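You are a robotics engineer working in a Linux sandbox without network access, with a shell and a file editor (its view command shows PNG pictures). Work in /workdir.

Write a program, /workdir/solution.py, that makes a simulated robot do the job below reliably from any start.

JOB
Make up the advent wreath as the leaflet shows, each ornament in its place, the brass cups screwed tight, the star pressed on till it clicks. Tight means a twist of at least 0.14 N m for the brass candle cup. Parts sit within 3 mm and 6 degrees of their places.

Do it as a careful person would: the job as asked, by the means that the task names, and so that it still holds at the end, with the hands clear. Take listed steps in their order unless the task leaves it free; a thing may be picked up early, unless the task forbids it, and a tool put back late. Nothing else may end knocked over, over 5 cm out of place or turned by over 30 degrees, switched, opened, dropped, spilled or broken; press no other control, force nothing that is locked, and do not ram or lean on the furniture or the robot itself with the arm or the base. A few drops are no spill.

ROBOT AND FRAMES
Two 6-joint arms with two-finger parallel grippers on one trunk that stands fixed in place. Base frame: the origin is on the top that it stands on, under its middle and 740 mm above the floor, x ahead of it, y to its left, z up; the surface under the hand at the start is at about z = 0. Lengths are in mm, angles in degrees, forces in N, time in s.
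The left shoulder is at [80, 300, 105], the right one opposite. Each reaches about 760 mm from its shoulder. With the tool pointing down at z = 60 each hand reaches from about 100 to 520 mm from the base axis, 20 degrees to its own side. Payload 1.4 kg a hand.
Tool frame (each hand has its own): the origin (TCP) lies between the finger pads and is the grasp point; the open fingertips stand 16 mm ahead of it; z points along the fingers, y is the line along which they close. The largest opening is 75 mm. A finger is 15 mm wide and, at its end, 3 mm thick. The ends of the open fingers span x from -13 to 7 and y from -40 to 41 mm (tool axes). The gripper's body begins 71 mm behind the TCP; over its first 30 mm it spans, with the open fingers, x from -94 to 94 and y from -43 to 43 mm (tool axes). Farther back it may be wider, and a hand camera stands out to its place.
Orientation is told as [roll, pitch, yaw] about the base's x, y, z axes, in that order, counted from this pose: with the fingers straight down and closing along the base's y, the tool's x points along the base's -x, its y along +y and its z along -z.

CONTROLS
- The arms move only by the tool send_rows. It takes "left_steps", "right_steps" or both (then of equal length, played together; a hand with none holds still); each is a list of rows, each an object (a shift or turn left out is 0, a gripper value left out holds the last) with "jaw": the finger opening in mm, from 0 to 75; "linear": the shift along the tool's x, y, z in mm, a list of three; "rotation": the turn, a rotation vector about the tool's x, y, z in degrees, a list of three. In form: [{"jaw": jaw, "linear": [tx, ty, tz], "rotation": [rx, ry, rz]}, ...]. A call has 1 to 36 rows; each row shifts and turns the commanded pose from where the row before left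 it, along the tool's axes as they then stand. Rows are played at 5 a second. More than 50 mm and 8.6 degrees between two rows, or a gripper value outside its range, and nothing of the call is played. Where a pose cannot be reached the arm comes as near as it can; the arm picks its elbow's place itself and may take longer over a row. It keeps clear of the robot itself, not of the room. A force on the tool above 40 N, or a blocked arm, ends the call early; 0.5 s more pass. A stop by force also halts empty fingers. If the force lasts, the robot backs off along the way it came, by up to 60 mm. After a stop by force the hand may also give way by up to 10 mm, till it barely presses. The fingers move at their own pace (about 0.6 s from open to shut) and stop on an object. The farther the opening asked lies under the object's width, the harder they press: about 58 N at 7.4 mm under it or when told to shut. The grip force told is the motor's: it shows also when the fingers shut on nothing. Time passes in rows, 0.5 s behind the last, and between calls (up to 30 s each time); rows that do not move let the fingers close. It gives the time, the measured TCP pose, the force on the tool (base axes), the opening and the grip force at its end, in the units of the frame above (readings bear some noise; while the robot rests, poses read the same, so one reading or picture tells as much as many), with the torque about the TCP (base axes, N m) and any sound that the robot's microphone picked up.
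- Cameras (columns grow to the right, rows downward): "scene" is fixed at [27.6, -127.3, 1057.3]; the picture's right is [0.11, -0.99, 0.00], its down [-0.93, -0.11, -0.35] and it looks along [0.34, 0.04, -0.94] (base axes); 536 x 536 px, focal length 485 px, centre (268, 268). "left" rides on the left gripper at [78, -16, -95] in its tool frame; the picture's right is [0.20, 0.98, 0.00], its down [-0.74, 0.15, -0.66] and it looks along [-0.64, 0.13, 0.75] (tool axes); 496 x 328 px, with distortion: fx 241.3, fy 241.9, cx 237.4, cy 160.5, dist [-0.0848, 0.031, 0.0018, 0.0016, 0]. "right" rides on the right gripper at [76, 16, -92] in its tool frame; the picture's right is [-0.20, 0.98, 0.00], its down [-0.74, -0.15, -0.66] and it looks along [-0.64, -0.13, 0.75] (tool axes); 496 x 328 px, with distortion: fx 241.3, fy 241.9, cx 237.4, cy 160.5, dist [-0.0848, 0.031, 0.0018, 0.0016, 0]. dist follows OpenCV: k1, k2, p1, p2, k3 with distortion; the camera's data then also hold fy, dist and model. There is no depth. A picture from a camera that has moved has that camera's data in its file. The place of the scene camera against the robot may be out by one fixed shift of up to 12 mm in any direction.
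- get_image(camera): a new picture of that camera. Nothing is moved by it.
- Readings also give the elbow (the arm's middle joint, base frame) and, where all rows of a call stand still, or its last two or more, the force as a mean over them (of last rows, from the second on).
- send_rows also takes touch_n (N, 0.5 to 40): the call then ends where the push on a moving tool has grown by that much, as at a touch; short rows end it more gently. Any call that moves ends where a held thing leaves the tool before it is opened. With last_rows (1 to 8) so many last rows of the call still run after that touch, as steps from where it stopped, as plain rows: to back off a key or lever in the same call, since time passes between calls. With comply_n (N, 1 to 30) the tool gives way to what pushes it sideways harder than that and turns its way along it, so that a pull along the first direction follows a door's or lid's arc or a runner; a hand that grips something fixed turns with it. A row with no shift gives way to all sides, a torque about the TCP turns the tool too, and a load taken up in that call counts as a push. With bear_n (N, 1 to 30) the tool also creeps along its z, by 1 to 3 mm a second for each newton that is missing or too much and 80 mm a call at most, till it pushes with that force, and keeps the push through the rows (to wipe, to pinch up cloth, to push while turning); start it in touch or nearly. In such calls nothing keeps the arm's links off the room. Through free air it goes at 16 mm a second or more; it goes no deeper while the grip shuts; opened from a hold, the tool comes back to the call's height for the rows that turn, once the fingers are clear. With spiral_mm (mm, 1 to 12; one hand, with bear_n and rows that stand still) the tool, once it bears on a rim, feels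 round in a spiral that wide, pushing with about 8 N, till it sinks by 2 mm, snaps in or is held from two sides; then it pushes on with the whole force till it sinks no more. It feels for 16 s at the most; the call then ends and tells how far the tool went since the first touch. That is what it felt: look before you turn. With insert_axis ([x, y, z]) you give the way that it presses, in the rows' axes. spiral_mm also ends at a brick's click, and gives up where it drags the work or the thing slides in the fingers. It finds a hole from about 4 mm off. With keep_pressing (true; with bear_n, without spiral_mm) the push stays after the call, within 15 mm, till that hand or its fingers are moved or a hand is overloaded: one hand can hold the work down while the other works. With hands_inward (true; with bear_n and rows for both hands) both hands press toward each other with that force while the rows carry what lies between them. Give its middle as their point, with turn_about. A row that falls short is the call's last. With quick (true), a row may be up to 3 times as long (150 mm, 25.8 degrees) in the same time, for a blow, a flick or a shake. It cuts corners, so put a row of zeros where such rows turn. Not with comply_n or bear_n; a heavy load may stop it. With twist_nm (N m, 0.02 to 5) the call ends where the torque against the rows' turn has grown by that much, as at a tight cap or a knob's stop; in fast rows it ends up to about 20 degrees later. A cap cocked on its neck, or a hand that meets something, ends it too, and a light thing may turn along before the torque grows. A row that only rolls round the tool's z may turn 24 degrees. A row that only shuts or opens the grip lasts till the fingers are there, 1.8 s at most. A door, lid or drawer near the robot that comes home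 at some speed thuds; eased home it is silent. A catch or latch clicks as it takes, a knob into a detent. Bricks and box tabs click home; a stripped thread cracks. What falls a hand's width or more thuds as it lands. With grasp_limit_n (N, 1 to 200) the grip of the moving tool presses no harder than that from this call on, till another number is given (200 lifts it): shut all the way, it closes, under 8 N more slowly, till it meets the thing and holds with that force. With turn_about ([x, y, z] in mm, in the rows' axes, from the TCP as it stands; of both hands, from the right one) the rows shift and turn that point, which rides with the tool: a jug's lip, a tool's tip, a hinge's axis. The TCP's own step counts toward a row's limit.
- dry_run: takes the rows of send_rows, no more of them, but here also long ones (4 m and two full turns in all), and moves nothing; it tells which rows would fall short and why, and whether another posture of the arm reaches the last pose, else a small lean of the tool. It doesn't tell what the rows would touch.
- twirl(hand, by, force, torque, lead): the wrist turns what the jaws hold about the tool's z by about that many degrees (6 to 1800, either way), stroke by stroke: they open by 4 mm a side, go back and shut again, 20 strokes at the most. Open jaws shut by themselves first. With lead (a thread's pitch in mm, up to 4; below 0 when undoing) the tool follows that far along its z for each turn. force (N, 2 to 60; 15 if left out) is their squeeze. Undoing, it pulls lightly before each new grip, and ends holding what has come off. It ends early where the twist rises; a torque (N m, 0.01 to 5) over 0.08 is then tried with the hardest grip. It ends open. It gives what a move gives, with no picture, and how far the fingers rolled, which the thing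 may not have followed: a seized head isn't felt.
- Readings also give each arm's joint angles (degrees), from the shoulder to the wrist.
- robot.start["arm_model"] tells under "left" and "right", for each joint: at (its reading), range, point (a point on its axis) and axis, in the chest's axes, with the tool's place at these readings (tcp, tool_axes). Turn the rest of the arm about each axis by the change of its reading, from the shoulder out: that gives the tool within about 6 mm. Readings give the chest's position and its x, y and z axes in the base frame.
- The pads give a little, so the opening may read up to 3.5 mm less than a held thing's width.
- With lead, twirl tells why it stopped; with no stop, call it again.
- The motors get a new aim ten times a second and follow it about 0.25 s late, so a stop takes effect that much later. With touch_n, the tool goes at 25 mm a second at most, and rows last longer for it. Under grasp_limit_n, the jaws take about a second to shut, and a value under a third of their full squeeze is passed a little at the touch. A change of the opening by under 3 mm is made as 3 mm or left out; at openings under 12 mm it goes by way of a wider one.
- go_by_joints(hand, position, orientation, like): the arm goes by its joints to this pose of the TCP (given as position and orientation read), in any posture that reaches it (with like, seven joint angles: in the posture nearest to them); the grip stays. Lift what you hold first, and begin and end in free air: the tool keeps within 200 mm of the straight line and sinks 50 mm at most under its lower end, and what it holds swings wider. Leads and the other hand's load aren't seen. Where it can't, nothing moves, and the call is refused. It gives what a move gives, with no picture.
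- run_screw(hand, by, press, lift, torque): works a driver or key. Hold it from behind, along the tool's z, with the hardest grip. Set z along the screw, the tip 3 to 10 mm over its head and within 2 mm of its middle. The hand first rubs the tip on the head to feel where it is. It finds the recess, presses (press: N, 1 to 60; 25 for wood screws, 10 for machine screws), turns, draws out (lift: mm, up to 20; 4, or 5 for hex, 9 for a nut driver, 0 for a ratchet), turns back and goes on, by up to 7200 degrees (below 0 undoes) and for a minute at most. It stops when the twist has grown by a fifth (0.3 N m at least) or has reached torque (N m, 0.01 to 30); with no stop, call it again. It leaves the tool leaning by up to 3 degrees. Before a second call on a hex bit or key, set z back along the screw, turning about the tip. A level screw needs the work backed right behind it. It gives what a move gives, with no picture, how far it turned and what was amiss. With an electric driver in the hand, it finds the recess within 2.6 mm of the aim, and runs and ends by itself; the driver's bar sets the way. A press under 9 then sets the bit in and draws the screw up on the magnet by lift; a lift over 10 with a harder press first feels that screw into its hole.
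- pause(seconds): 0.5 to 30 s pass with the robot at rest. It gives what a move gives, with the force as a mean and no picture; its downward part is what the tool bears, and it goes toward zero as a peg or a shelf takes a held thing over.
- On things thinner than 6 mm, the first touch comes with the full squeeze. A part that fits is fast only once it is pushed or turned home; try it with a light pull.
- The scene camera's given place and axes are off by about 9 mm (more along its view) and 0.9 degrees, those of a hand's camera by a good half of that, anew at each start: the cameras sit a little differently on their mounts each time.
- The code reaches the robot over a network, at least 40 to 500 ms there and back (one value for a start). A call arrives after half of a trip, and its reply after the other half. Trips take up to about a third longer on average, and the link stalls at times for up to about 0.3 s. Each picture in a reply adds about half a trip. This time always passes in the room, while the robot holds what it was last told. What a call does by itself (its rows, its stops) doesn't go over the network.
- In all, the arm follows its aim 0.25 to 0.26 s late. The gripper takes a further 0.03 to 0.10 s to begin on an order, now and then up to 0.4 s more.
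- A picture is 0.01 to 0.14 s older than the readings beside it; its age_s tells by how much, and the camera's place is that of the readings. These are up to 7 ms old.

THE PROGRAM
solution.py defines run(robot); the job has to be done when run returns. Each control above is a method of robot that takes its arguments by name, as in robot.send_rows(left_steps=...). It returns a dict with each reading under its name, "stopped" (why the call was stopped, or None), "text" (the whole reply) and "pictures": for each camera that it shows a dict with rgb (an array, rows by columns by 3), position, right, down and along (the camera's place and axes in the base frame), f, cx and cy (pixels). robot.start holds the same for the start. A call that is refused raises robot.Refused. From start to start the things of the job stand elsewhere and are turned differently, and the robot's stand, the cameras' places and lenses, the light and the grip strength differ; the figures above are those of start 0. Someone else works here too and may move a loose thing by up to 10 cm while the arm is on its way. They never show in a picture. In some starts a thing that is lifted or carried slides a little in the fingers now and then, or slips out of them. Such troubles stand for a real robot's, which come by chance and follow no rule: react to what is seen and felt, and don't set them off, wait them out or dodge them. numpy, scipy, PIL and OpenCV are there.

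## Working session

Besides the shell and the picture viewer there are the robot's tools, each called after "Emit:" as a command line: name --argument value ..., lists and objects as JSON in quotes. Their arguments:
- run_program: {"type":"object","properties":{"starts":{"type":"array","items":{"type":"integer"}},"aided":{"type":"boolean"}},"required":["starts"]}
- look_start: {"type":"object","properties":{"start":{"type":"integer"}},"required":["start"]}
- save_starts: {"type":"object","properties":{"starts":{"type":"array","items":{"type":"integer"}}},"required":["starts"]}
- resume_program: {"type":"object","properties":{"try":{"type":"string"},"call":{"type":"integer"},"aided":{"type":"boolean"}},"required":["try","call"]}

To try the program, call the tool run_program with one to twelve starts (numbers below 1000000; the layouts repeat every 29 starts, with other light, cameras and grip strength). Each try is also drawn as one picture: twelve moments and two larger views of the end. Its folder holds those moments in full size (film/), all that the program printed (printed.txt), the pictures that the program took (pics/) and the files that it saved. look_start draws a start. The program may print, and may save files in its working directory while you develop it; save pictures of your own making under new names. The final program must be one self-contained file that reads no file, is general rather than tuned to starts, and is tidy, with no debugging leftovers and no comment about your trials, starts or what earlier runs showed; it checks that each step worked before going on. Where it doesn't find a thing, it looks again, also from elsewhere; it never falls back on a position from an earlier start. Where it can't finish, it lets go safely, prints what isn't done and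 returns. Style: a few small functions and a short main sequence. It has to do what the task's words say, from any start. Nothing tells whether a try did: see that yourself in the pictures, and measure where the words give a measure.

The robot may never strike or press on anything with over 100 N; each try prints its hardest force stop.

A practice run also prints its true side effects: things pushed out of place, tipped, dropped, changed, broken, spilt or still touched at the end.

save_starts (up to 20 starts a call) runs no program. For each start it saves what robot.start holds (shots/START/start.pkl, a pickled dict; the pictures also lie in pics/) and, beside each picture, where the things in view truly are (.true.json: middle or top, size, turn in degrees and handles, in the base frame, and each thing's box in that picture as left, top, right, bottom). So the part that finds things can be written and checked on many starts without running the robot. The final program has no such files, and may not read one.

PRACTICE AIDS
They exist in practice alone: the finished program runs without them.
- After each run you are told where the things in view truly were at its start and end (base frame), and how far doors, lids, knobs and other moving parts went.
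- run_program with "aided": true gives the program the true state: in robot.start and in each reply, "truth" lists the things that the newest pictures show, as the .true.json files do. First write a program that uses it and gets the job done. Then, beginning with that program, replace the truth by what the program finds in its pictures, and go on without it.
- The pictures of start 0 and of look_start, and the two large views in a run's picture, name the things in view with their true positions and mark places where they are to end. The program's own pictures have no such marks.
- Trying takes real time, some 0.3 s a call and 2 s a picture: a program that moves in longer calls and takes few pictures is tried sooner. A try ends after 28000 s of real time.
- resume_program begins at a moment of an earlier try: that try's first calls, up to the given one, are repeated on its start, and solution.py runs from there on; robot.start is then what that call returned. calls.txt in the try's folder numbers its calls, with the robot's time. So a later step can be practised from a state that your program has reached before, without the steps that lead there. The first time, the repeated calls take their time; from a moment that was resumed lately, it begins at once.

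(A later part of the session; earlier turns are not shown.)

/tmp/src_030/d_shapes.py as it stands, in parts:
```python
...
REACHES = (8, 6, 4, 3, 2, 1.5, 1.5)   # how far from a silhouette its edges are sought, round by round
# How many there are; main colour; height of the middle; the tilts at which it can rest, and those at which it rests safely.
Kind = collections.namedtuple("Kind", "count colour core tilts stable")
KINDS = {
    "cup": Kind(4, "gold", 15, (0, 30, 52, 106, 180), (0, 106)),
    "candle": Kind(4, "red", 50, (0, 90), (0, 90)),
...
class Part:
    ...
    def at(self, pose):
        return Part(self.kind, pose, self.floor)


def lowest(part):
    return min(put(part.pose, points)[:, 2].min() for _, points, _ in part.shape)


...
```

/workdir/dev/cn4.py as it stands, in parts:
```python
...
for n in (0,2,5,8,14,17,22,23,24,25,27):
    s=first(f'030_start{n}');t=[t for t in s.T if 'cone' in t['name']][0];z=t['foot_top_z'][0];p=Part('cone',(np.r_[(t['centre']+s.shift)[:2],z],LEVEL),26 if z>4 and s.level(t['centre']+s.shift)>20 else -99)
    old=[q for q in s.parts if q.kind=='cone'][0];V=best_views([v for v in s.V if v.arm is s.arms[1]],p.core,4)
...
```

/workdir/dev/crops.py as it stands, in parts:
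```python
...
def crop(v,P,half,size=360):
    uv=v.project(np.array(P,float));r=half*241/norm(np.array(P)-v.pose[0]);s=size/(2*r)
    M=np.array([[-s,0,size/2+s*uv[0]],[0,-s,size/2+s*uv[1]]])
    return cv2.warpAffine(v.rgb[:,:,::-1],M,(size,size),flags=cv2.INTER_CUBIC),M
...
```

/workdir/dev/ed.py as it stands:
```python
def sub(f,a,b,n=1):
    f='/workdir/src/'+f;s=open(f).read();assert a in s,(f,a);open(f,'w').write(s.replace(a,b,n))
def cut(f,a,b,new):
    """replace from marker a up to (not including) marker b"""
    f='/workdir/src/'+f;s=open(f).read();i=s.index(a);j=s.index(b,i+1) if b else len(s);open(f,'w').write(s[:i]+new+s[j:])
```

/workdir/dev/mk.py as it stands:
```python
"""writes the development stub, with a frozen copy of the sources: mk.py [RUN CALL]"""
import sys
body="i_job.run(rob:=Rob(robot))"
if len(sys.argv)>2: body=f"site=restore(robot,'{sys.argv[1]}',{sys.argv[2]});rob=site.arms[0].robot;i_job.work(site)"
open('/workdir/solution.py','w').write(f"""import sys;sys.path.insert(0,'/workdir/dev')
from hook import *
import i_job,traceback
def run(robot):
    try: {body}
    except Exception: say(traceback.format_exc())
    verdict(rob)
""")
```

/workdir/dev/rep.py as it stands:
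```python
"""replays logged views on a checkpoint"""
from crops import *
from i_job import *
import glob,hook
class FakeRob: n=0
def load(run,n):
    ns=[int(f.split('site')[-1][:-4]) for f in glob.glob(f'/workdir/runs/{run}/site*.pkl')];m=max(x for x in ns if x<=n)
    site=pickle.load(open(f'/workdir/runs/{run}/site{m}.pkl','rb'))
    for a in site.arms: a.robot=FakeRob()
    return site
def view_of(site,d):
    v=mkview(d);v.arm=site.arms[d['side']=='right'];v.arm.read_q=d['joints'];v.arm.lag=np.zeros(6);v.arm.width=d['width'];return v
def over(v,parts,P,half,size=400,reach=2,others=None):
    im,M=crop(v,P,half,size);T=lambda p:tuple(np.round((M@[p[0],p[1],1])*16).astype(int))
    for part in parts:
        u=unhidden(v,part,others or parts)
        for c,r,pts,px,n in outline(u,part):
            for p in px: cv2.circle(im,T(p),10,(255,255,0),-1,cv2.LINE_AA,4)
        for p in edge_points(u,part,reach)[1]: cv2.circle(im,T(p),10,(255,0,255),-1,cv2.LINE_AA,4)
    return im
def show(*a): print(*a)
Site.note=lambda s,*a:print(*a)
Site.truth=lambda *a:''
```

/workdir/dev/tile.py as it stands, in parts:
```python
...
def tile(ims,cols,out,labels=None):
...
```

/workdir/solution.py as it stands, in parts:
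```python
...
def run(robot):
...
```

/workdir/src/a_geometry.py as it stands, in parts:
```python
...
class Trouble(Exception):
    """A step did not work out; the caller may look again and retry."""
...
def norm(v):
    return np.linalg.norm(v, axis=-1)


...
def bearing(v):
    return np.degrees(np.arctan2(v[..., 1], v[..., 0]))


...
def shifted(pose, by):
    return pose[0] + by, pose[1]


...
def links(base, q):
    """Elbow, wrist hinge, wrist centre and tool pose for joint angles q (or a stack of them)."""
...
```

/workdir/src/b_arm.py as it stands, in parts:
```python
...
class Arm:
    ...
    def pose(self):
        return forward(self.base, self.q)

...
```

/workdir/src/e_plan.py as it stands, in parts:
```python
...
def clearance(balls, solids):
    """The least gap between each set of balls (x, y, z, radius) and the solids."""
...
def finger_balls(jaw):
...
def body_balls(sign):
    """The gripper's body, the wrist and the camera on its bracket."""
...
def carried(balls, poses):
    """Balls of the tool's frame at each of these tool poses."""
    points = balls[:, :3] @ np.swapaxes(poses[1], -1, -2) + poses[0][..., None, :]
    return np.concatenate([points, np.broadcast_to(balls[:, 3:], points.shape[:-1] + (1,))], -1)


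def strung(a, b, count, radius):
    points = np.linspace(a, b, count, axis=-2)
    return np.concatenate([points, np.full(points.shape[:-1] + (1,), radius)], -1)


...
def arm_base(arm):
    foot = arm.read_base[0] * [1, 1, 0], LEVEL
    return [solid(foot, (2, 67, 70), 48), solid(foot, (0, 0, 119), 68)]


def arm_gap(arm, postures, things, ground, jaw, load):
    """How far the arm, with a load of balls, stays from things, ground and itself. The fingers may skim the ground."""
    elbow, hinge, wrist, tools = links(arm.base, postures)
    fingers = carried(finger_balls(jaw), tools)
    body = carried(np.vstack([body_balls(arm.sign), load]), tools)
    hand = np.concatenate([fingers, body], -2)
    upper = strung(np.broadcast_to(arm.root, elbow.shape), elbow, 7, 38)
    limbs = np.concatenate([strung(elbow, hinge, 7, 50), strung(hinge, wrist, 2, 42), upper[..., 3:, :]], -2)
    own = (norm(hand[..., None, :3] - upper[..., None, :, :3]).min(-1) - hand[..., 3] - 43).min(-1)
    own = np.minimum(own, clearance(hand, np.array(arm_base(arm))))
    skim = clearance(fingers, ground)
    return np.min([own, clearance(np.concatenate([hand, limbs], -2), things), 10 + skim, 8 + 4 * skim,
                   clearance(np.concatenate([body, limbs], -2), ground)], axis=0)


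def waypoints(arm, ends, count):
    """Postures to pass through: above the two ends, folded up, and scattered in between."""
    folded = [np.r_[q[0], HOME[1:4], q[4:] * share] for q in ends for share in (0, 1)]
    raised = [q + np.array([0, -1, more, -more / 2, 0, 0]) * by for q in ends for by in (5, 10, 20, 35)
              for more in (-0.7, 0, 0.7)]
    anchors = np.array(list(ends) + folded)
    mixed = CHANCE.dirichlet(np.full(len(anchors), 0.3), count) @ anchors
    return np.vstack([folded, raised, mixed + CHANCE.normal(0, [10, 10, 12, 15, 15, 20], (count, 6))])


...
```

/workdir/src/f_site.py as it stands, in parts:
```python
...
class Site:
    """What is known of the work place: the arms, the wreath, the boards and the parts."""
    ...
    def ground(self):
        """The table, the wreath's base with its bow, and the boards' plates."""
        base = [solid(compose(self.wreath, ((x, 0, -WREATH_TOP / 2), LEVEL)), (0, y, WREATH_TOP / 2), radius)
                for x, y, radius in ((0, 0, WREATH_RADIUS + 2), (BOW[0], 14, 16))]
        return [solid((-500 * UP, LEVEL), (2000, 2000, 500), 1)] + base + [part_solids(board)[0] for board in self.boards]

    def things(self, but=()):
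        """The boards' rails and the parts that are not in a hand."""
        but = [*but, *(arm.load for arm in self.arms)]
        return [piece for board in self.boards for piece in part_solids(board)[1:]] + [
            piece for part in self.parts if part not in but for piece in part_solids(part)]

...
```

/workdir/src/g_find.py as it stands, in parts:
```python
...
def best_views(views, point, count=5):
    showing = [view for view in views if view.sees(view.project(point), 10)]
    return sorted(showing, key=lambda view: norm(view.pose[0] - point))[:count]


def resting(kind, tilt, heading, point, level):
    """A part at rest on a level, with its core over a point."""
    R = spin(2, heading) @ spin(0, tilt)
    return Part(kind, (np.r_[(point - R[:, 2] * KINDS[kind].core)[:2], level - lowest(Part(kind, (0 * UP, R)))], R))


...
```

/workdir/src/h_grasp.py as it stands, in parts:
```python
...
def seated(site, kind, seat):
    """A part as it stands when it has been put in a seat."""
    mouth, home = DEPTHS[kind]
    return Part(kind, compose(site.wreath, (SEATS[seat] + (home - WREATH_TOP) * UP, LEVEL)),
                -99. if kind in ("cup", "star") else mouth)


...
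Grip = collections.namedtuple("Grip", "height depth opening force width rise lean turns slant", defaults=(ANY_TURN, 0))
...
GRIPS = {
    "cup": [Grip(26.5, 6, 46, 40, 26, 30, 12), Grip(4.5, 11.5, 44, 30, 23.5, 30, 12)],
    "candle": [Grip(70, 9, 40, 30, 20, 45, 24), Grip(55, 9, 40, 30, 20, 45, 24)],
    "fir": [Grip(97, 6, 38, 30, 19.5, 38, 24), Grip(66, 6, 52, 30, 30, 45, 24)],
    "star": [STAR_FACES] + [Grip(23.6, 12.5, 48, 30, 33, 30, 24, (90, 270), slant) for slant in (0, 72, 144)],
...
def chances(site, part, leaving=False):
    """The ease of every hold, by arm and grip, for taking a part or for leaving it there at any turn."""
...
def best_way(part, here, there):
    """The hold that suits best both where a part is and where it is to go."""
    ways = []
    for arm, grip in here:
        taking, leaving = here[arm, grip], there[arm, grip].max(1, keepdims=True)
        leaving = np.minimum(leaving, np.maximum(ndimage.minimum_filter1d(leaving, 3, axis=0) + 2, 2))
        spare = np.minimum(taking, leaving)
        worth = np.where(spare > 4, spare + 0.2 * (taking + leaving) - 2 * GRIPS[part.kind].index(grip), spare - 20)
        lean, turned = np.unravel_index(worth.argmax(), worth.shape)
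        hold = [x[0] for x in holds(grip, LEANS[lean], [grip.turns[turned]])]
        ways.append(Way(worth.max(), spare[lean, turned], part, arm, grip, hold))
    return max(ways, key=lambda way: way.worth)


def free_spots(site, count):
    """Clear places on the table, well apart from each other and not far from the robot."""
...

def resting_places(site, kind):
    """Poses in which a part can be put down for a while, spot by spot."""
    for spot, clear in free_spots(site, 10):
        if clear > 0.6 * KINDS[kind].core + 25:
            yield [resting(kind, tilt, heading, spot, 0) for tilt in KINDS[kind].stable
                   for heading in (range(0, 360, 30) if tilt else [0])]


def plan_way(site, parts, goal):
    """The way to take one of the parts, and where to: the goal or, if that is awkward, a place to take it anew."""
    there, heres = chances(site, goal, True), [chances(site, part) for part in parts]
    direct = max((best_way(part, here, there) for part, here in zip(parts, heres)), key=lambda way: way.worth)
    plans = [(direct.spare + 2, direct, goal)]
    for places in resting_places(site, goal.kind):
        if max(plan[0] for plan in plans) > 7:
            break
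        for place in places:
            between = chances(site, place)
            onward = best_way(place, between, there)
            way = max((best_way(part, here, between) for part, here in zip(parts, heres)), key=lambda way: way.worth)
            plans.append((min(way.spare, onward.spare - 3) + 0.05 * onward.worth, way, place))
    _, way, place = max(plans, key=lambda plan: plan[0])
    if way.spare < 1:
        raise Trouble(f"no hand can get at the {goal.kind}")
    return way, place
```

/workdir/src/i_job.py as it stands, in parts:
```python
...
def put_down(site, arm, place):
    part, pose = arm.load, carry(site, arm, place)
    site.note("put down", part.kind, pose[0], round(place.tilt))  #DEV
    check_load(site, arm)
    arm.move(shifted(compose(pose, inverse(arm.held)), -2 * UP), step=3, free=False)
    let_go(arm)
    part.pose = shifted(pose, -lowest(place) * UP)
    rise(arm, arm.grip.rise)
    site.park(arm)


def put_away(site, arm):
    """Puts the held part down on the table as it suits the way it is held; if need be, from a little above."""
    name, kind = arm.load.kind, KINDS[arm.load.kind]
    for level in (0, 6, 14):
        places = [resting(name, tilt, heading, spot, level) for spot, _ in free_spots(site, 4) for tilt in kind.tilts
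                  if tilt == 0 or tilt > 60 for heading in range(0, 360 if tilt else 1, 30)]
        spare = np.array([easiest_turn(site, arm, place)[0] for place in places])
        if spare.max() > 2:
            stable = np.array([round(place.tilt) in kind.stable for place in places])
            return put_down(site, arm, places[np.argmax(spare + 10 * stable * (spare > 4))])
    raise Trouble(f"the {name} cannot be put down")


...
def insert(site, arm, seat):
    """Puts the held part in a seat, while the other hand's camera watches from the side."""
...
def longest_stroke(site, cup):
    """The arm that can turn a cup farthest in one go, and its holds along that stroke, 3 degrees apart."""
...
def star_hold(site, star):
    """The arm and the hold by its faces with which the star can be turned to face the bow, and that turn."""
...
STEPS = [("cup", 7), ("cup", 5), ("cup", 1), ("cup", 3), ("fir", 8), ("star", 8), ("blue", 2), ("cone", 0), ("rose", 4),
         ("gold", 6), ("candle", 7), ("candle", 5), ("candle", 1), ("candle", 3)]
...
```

```bash
cd /workdir/dev; cat > pl1.py <<'E'
"""plans all steps on a first checkpoint: pl1.py RUN starts"""
from rep import *
import time
def first(run):
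    n=min(int(f.split('site')[-1][:-4]) for f in glob.glob(f'/workdir/runs/{run}/site*.pkl'));s=load(run,n)
    for a in s.arms: a.mishaps=[]
    return s
if __name__=='__main__':
  for n in eval(sys.argv[2]):
    s=first(f'{sys.argv[1]}_start{n}');o=[];t=time.time()
    for kind,seat in STEPS:
        loose=[p for p in s.parts if p.kind==kind and p.seat is None];goal=seated(s,kind,seat)
        if not loose: o.append(kind+' none');continue
        try:
            way,place=plan_way(s,loose,goal);part=way.part
            o.append('%s%s %.0f/%.0f%s'%(kind[:2],way.arm.side[0],way.spare,np.degrees(np.arctan2(-way.hold[1][2,0],-way.hold[1][2,2])),'' if place is goal else '*'))
        except Trouble as e: o.append(kind+' FAIL');part=loose[0]
        part.pose,part.floor,part.seat=goal.pose,goal.floor,seat
        if kind=='cup':
            Site.note=lambda s,*a:o.append('s%d'%a[-1]);longest_stroke(s,part)
        if kind=='star':
            Site.note=lambda s,*a:o.append('p%.0f'%a[2]);star_hold(s,part)
    print(n,*o,'%.0fs'%(time.time()-t),flush=True)
E
OMP_NUM_THREADS=1 python pl1.py 030 "[0,1,2,5,8,14]" & OMP_NUM_THREADS=1 python pl1.py 030 "[17,22,23,24,25,27]"; wait
```

```text
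0 cur 18/30 s204 cul 19/24 s204 cul 19/18 s138 cul 20/12 s204 fir 20/24 str 14/66 p12 blr 20/30 cor 13/18 ror 12/36 gor 19/24 cal 15/60 cal 19/30 cal 19/30 cal 20/24 19s
17 cur 20/12 s204 cul 18/30 s204 cul 19/24 s204 cul 17/36 s204 fir 20/24 str 8/114* p12 blr 16/30 cor 13/36 ror 11/36 gor 19/24 car 19/30 cal 19/36 cal 19/30 cal 20/24 19s
22 cul 20/12 s204 cul 20/12 s204 cul 20/12 s204 cul 19/-0 s204 fir 19/30 str 19/30 p12 blr 16/42 cor 13/42 ror 11/36 gor 16/12 cal 20/24 cal 20/24 cal 20/24 cal 20/24 18s
23 cur 20/12 s204 cur 20/12 s204 cul 19/18 s204 cul 18/-0 s204 fir 20/24 str 11/114* p12 blr 16/6 cor 13/12 ror 11/36 gor 16/6 car 20/24 car 19/30 cal 19/30 cal 20/24 22s
1 cul 19/24 s162 cul 20/12 s204 cup FAIL s204 cul 3/60 s204 fir 20/24 str 11/78 p12 blr 15/30 cor 12/42 ror 12/36 gor 19/24 cal 19/30 cal 20/24 cal 20/24 cal 20/24 71s
24 cul 19/24 s156 cul 20/12 s204 cul 20/12 s204 cul 20/12 s204 fir 15/120* str 7/-72 p12 blr 20/36 cor 12/42 ror 12/42 gor 16/24 cal 19/30 cal 20/24 cal 20/24 cal 20/24 40s
2 cul 19/24 s204 cul 19/18 s204 cul 18/-0 s204 cul 17/-12 s204 fir 20/24 str 12/96* p12 blr 17/12 cor 6/72* ror 11/36 gor 19/24 car 19/30 cal 20/24 cal 20/24 cal 20/24 25s
25 cul 20/12 s204 cul 20/12 s204 cul 17/-12 s204 cul 13/-42 s204 fir 19/30 str 6/-90* p12 blr 9/54 cor 12/42 ror 11/54 gol 20/36 cal 20/24 cal 20/24 cal 20/24 cal 20/24 17s
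27 cul 20/12 s204 cul 20/12 s204 cul 20/12 s204 cul 17/-12 s204 fir 20/24 str 5/-60 p12 blr 18/36 cor 13/36 ror 11/6 gor 18/24 cal 20/24 cal 20/24 cal 20/24 cal 20/24 19s
5 cur 20/12 s204 cul 19/18 s204 cul 19/18 s204 cul 3/36 s204 fir 20/24 str 7/-72 p12 blr 8/-66* cor 10/42 ror 11/36 gor 17/12 car 19/36 cal 19/30 cal 20/24 cal 20/24 49s
8 cur 18/30 s204 cul 19/24 s204 cul 19/24 s204 cul 18/-6 s204 fir 20/24 str 11/108* p12 blr 20/30 cor 13/12 ror 11/36 gor 17/12 car 19/36 cal 19/36 cal 19/30 cal 20/24 19s
14 cul 19/18 s174 cul 20/12 s204 cul 19/18 s204 cul 18/24 s204 fir 19/36 str 14/72 p11 bll 14/54 cor 12/42 ror 11/36 gor 19/24 cal 19/30 cal 20/24 cal 20/24 cal 20/24 14s
```

```bash
cd /workdir/dev; OMP_NUM_THREADS=1 python - <<'E'
from pl1 import *
for n in (1,5):
    s=first(f'030_start{n}')
    for p in s.parts:
        if p.kind=='cup':
            h=chances(s,p);print(n,p.pose[0].round(),round(p.tilt),round(bearing(p.pose[1][:,2])),{(a.side[0],GRIPS['cup'].index(g)):round(float(t.max()),1) for (a,g),t in h.items()})
    print([(b.pose[0].round(),round(bearing(b.pose[1][:,0]))) for b in s.boards],s.wreath[0])
E
grep -E "take cup|seen" ../runs/030_start1/dev.txt | cut -c1-150; ls ../runs/030_start1 ../runs/030_start1/film | head -40
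```

```text
1 [305. 442.   1.] 0 -145 {('l', 0): 20.4, ('l', 1): 11.6, ('r', 0): -99.0, ('r', 1): -29.6}
1 [503. 310.   0.] 0 -55 {('l', 0): 20.2, ('l', 1): 10.9, ('r', 0): -25.7, ('r', 1): -25.7}
1 [208. 375.  22.] 111 74 {('l', 0): 12.5, ('l', 1): 19.9, ('r', 0): -22.4, ('r', 1): -7.2}
1 [227. 300.  19.] 96 71 {('l', 0): 15.1, ('l', 1): 20.2, ('r', 0): 3.8, ('r', 1): 15.4}
[(array([363., 304.,   0.]), -1), (array([ 357., -257.,    0.]), -1)] [363.31  38.82  34.  ]
5 [488. 152.   1.] 0 -112 {('l', 0): 2.7, ('l', 1): 0.4, ('r', 0): -0.2, ('r', 1): -2.6}
5 [197. 171.   1.] 0 -163 {('l', 0): 20.3, ('l', 1): 12.2, ('r', 0): 20.1, ('r', 1): 11.7}
5 [322. 186.   8.] 0 -137 {('l', 0): 20.3, ('l', 1): 11.3, ('r', 0): 17.0, ('r', 1): 6.2}
5 [311. 245.   8.] 0 -91 {('l', 0): 20.3, ('l', 1): 11.5, ('r', 0): 5.6, ('r', 1): 3.2}
[(array([362., 211.,   0.]), 0), (array([ 363., -350.,    0.]), 0)] [322.13 -65.24  34.  ]
[74] take cup left [305.5  442.16   0.6 ] 0 grip 0 spare 19 lean 18
[76]   seen [ 0.99  1.67 -0.61] 0 1.0 1.0 | err [ 4.  2. -0.] tilt 0 foot 0.0 yaw 70.0
[188] take cup left [502.92 309.61   0.  ] 0 grip 0 spare 20 lean 12
[190]   seen [-0.16  2.49  0.67] 0 1.0 1.0 | err [2. 0. 1.] tilt 0 foot 0.0 yaw -25.0
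[276] take cup left [227.24 300.07  18.68] 96 grip 1 spare 1 lean 60
[278]   seen [0. 0. 0.] 96 0.0 0.0 | err [ 23. -72.   2.] tilt 0 foot 0.0 yaw 104.0
[332] take cup left [212.82 387.19  -1.44] 0 grip 0 spare 20 lean 12
[334]   seen [-1.62  1.73  0.77] 0 1.0 1.0 | err [ 2.  3. -1.] tilt 0 foot 0.0 yaw 104.0
[421] take cup left [133.64 330.21   0.35] 0 grip 0 spare 13 lean -42
[423]   seen [-3.71  5.19 -1.01] 36 0.65 0.72 | err [-2.  8. -1.] tilt 0 foot 0.0 yaw -140.0
../runs/030_start1:
calls.pkl
calls.txt
dev.txt
film
film.png
pics
printed.txt
site187.pkl
site275.pkl
site420.pkl
site74.pkl
solution.py
views.pkl

../runs/030_start1/film:
00_0s.png
01_39s.png
02_79s.png
03_104s.png
04_167s.png
05_244s.png
06_368s.png
07_504s.png
08_736s.png
09_878s.png
10_1034s.png
11_1180s.png
```

```bash
cd /workdir/dev; OMP_NUM_THREADS=1 python det2.py 030 "[1,5]"; OMP_NUM_THREADS=1 python - <<'E'
from det2 import *
s=first('030_start1')
for t in s.T:
    if 'cup' in t['name']: print(t)
ims=[];lab=[]
for P in ([227,300,15.],[205,372,15.]):
    for v in best_views([v for v in s.V if v.arm is s.arms[0]],np.array(P),6): ims.append(crop(v,P,60,260)[0]);lab.append(str(v.d['n']))
tile(ims,6,'/workdir/view/a.png',lab)
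E
```

```text
1 [] gold[-7 -2 2|0/0 0.91] cone[-5 -4 2|0/0 0.77] other 0.47
5 [] cone[1 0 -2|0/0 0.76] other 0.62
{'name': 'brass candle cup', 'centre': [234.0, 318.0, 15.0], 'size': [38.0, 38.0, 30.0], 'yaw': -141.0, 'tilt': 0, 'foot_top_z': [0.0, 30.0]}
{'name': 'brass candle cup', 'centre': [306.0, 447.0, 15.0], 'size': [38.0, 38.0, 30.0], 'yaw': 70.0, 'tilt': 0, 'foot_top_z': [0.0, 30.0]}
{'name': 'brass candle cup', 'centre': [213.0, 391.0, 15.0], 'size': [38.0, 38.0, 30.0], 'yaw': 104.0, 'tilt': 0, 'foot_top_z': [0.0, 30.0]}
{'name': 'brass candle cup', 'centre': [504.0, 317.0, 15.0], 'size': [38.0, 38.0, 30.0], 'yaw': -25.0, 'tilt': 0, 'foot_top_z': [0.0, 30.0]}
```

View /workdir/view/a.png

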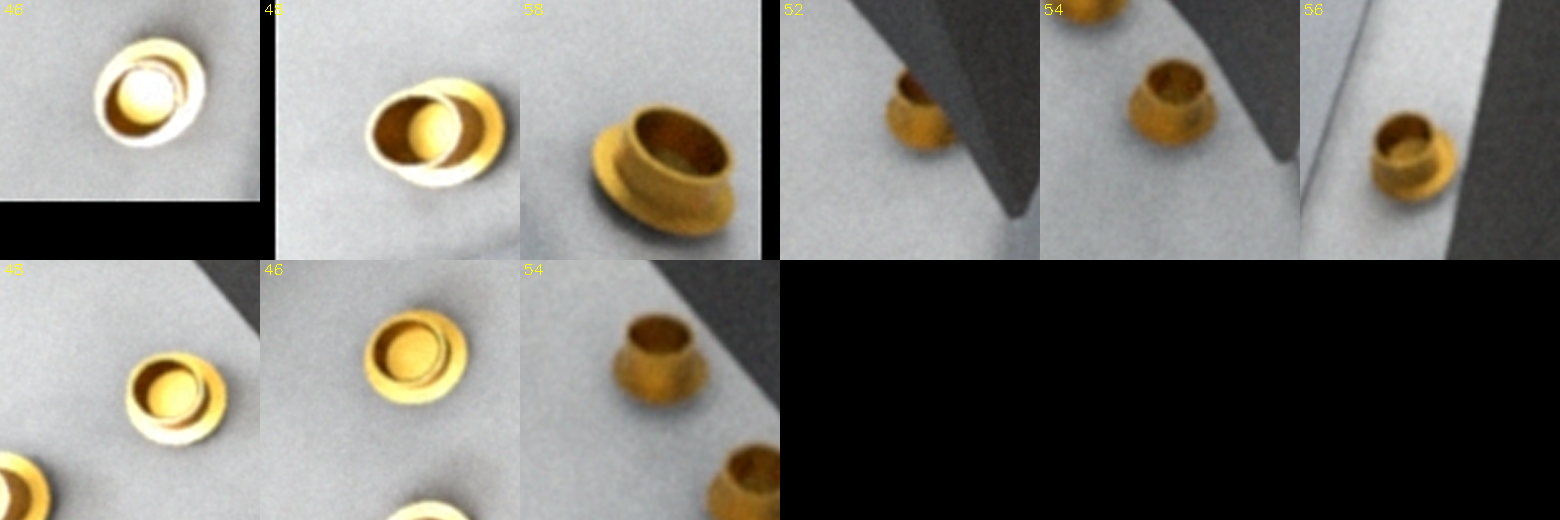

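```bash
cd /workdir/dev; cat > pl2.py <<'E'
"""plans for toppled parts at random places"""
from pl1 import *
s=first('030_start0');R=np.random.default_rng(1);Site.note=lambda *a:0
for kind,seat in STEPS:
    goal=seated(s,kind,seat);part=next(p for p in s.parts if p.kind==kind and p.seat is None)
    if (kind,seat) in eval(sys.argv[1]):
        o=[];spots=list(free_spots(s,8))
        for i in range(5):
            q=resting(kind,KINDS[kind].tilts[-2 if kind=='cup' else -1],R.uniform(0,360),spots[i][0],0);part.pose,part.floor=q.pose,-99
            try:
                way,place=plan_way(s,[part],goal);txt='%.0f/%.0f'%(way.spare,np.degrees(np.arctan2(-way.hold[1][2,0],-way.hold[1][2,2])))
                if place is not goal:
                    part.pose=place.pose;way,pl=plan_way(s,[part],goal);txt+='>t%.0f>%.0f/%.0f%s'%(place.tilt,way.spare,np.degrees(np.arctan2(-way.hold[1][2,0],-way.hold[1][2,2])),'' if pl is goal else '*')
            except Trouble: txt='FAIL'
            o.append(txt)
        print(kind,seat,*o,flush=True)
    part.pose,part.floor,part.seat=goal.pose,goal.floor,seat
E
OMP_NUM_THREADS=1 python pl2.py "[('cup',7),('cup',3),('fir',8),('blue',2),('cone',0)]" & OMP_NUM_THREADS=1 python pl2.py "[('rose',4),('gold',6),('candle',7),('candle',1),('candle',3)]"; wait
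```

```text
rose 4 11/-30 12/54 5/54 15/66>t73>12/54 10/54
gold 6 11/42 12/48 11/-36 11/-30 11/-30
candle 7 13/108>t90>14/72 8/-48 14/72 14/66 14/-90>t90>13/60
candle 1 10/-48 14/102>t90>14/72 7/66 13/66 14/96>t90>14/72
candle 3 13/108>t90>14/72 13/78 13/78 6/84 5/-72
cup 7 FAIL FAIL FAIL FAIL FAIL
cup 3 2/-60 2/-60 2/-66 5/-60 6/-60
fir 8 13/-120>t103>2/72 FAIL 16/-108>t103>2/72 2/72 16/102>t103>2/72
blue 2 6/-30 16/78>t73>12/54 12/54 12/48 12/54
Still running in the background as job /tmp/bash_jobs.1000/e892619131d7 (pid 9530).
```

```bash
kill -- -$(cat /tmp/bash_jobs.1000/e892619131d7/pid) 2>/dev/null; cd /workdir; python - <<'E'
import sys;sys.path.insert(0,'/workdir/dev')
from ed import *
cut('e_plan.py','def arm_gap','def waypoints','''def arm_gap(arm, postures, things, ground, jaw, load):
    """How far the arm, with a load of balls, stays from things, ground and itself. The fingertips may skim the ground."""
    elbow, hinge, wrist, tools = links(arm.base, postures)
    fingers = finger_balls(jaw)
    tips = carried(fingers[fingers[:, 2] > -25], tools)
    body = carried(np.vstack([fingers[fingers[:, 2] < -25], body_balls(arm.sign), load]), tools)
    hand = np.concatenate([tips, body], -2)
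    upper = strung(np.broadcast_to(arm.root, elbow.shape), elbow, 7, 38)
    limbs = np.concatenate([strung(elbow, hinge, 7, 50), strung(hinge, wrist, 2, 42), upper[..., 3:, :]], -2)
    own = (norm(hand[..., None, :3] - upper[..., None, :, :3]).min(-1) - hand[..., 3] - 43).min(-1)
    skim = clearance(tips, ground)
    return np.min([own, clearance(hand, np.array(arm_base(arm))), clearance(np.concatenate([hand, limbs], -2), things),
                   10 + skim, 8 + 4 * skim, clearance(np.concatenate([body, limbs], -2), ground)], axis=0)


''')
sub('h_grasp.py',"minimum_filter1d(leaving, 3, axis=0) + 2, 2))","minimum_filter1d(leaving, 3, axis=0) + 5, 3))")
sub('h_grasp.py',"Grip(66, 6, 52, 30, 30, 45, 24)]","Grip(96, 11.5, 36, 40, 16, 38, 24), Grip(66, 6, 52, 30, 30, 45, 24)]")
sub('h_grasp.py',"Grip(4.5, 11.5, 44, 30, 23.5, 30, 12)]","Grip(22, 10, 46, 40, 26, 30, 12), Grip(4.5, 11.5, 44, 30, 23.5, 30, 12)]")
sub('d_shapes.py',"(0, 30, 52, 106, 180), (0, 106))","(0, 30, 52, 106, 180), (0, 30, 106))")
sub('d_shapes.py',"the tilts at which it can rest, and those at which it rests safely.","the tilts at which it can rest, and those at which it may be let go.")
cut('h_grasp.py','def plan_way',None,'''def at_rest(place):
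    """A part as it comes to rest on the table when it is let go. One that leans only a little rights itself."""
    if place.tilt < 40:
        return resting(place.kind, 0, bearing(place.pose[1][:, 0]), place.pose[0], 0)
    return place.at(shifted(place.pose, -lowest(place) * UP))


def plan_way(site, parts, goal):
    """The way to take one of the parts, and where to: the goal or, if that is awkward, a place to take it anew."""
    there, heres = chances(site, goal, True), [chances(site, part) for part in parts]
    direct = max((best_way(part, here, there) for part, here in zip(parts, heres)), key=lambda way: way.worth)
    plans = [(direct.spare + 2 * (direct.spare > 1), direct, goal)]
    for tried, places in enumerate(resting_places(site, goal.kind)):
        if max(plan[0] for plan in plans) > max(7.5 - tried, 3):
            break
        for place in places:
            between = chances(site, place)
            onward = best_way(place, chances(site, at_rest(place)) if 1 < place.tilt < 40 else between, there)
            way = max((best_way(part, here, between) for part, here in zip(parts, heres)), key=lambda way: way.worth)
            plans.append((min(way.spare, onward.spare - 2) + 0.05 * onward.worth, way, place))
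    _, way, place = max(plans, key=lambda plan: plan[0])
    if way.spare < 1:
        raise Trouble(f"no hand can get at the {goal.kind}")
    return way, place
''')
sub('i_job.py',"part.pose = shifted(pose, -lowest(place) * UP)","part.pose = at_rest(part.at(pose)).pose")
sub('i_job.py',"if tilt == 0 or tilt > 60 for heading","if tilt < 40 or tilt > 60 for heading")
E
cd dev; sed -i 's/part.pose=place.pose;way,pl/part.pose=at_rest(place).pose;way,pl/; s/for i in range(5)/for i in range(4)/; s/txt=.%.0f\/%.0f.%(way.spare,/txt="g%d:%.0f\/%.0f"%(GRIPS[kind].index(way.grip),way.spare,/' pl2.py
time (OMP_NUM_THREADS=1 timeout 500 python pl2.py "[('cup',7),('cup',3),('blue',2)]" & OMP_NUM_THREADS=1 timeout 500 python pl2.py "[('fir',8),('star',8),('cone',0),('candle',3)]"; wait)
```

```text
fir 8 g1:15/102>t103>8/-60 g1:8/-60 g1:15/102>t103>8/-60 g2:16/102>t103>8/-60
star 8 g1:8/-66 g1:12/78 g1:12/78 g1:8/78
cone 0 g0:7/54 g0:7/54 g0:17/-54>t73>10/42 g0:17/-54>t73>10/42
candle 3 g0:13/78 g0:14/72 g0:14/72 g0:13/72
real	8m20.009s
user	8m33.777s
sys	0m20.874s
```

```bash
cd /workdir; python - <<'E'
import sys;sys.path.insert(0,'/workdir/dev')
from ed import *
cut('h_grasp.py','def resting_places','def at_rest','''def resting_places(site, kind):
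    """Poses in which a part can be put down for a while, spot by spot."""
    for spot, clear in free_spots(site, 10):
        if clear > 0.6 * KINDS[kind].core + 25:
            for tilt in KINDS[kind].stable:
                for heading in range(0, 360, 30 if tilt > 40 else 120 if tilt else 360):
                    yield resting(kind, tilt, heading, spot, 0)


''')
cut('h_grasp.py','    plans = [(direct.spare','    _, way, place = max','''    if direct.spare > 6:
        return direct, goal
    plans = [(direct.spare + 2 * (direct.spare > 1), direct, goal)]
    for place in resting_places(site, goal.kind):
        if max(plan[0] for plan in plans) > max(12 - len(plans) / 6, 3):
            break
        between = chances(site, place)
        onward = best_way(place, chances(site, at_rest(place)) if 1 < place.tilt < 40 else between, there)
        way = max((best_way(part, here, between) for part, here in zip(parts, heres)), key=lambda way: way.worth)
        plans.append((min(way.spare, onward.spare - 2) + 0.05 * onward.worth, way, place))
''')
E
cd dev; OMP_NUM_THREADS=1 timeout 300 python - <<'E'
from pl1 import *
import cProfile,pstats
s=first('030_start0');sp=list(free_spots(s,2));p=resting('cup',106,30,sp[0][0],0)
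print(len(finger_balls(46)),len(body_balls(1)),len(s.things()))
cProfile.run('for i in range(3):chances(s,p)','/tmp/pr');pstats.Stats('/tmp/pr').sort_stats('tottime').print_stats(7)
E
```

```text
70 45 47
Fri Jan  1 09:55:39 2027    /tmp/pr

         159016 function calls (158264 primitive calls) in 1.362 seconds

   Ordered by: internal time
   List reduced from 149 to 7 due to restriction <7>

   ncalls  tottime  percall  cumtime  percall filename:lineno(function)
     6972    0.355    0.000    0.355    0.000 {method 'reduce' of 'numpy.ufunc' objects}
  852/108    0.322    0.000    0.832    0.008 /workdir/src/e_plan.py:36(clearance)
     1920    0.282    0.000    0.306    0.000 /workdir/src/e_plan.py:45(<genexpr>)
       18    0.089    0.005    1.124    0.062 /workdir/src/e_plan.py:96(arm_gap)
       18    0.025    0.001    0.055    0.003 /workdir/src/a_geometry.py:139(backward)
```

```bash
cd /workdir/dev; time (OMP_NUM_THREADS=1 timeout 400 python pl2.py "[('cup',7),('cup',3),('blue',2)]" & OMP_NUM_THREADS=1 timeout 400 python pl1.py 030 "[2,5,17,24,25,27]"; wait)
```

```text
2 cul 19/24 s204 cul 20/12 s204 cul 18/-0 s204 cul 17/-12 s204 fir 20/24 str 9/96* p12 blr 17/12 cor 6/72* ror 11/36 gor 19/24 car 19/30 cal 20/24 cal 20/24 cal 20/24 30s
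5 cur 20/12 s204 cul 19/18 s204 cul 19/18 s204 cul 4/36 s204 fir 20/24 str 7/-72 p12 blr 8/-66* cor 11/48 ror 11/36 gor 17/12 car 19/36 cal 19/30 cal 20/24 cal 20/24 56s
17 cur 20/12 s204 cul 18/30 s204 cul 19/24 s204 cul 17/36 s204 fir 20/24 str 8/114* p12 blr 16/30 cor 13/36 ror 11/36 gor 19/24 car 19/30 cal 19/36 cal 19/30 cal 20/24 23s
24 cul 19/18 s156 cul 20/12 s204 cul 20/12 s204 cul 19/24 s204 fir 15/120* str 7/-72 p12 blr 20/36 cor 12/42 ror 12/42 gor 16/6 cal 19/30 cal 20/24 cal 20/24 cal 20/24 33s
25 cul 20/12 s204 cul 20/12 s204 cul 17/-12 s204 cul 13/-42 s204 fir 19/30 str 7/-90* p12 blr 9/54 cor 12/42 ror 11/54 gol 20/36 cal 20/24 cal 20/24 cal 20/24 cal 20/24 24s
27 cul 20/12 s204 cul 20/12 s204 cul 20/12 s204 cul 17/-12 s204 fir 20/24 str 6/-72 p12 blr 20/36 cor 13/36 ror 11/6 gor 18/24 cal 20/24 cal 20/24 cal 20/24 cal 20/24 23s
cup 7 g1:10/-60>t30>20/12 g0:13/-66>t30>20/12 g1:19/108>t106>12/72* FAIL
cup 3 g1:7/-66>t30>20/12 g1:6/72>t30>20/12 g1:12/72>t30>20/12 g2:4/72>t30>20/12
blue 2 g0:13/54 g0:9/54 g0:16/-66>t73>13/54 g0:16/-66>t73>13/54
real	5m30.694s
user	8m20.004s
sys	0m15.566s
```

```bash
cd /workdir; python - <<'E'
import sys;sys.path.insert(0,'/workdir/dev')
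from ed import *
sub('h_grasp.py',"plans = [(direct.spare + 2 * (direct.spare > 1), direct, goal)]","plans = [(direct.spare + 2, direct, goal)]")
sub('h_grasp.py',"_, way, place = max(plans, key=lambda plan: plan[0])","_, way, place = max(plans, key=lambda plan: plan[0] - 999 * (plan[1].spare < 1))")
E
python dev/mk.py; cat solution.py; python -m pyflakes src/i_job.py 2>/dev/null | head -3
```

```text
import sys;sys.path.insert(0,'/workdir/dev')
from hook import *
import i_job,traceback
def run(robot):
    try: i_job.run(rob:=Rob(robot))
    except Exception: say(traceback.format_exc())
    verdict(rob)
```

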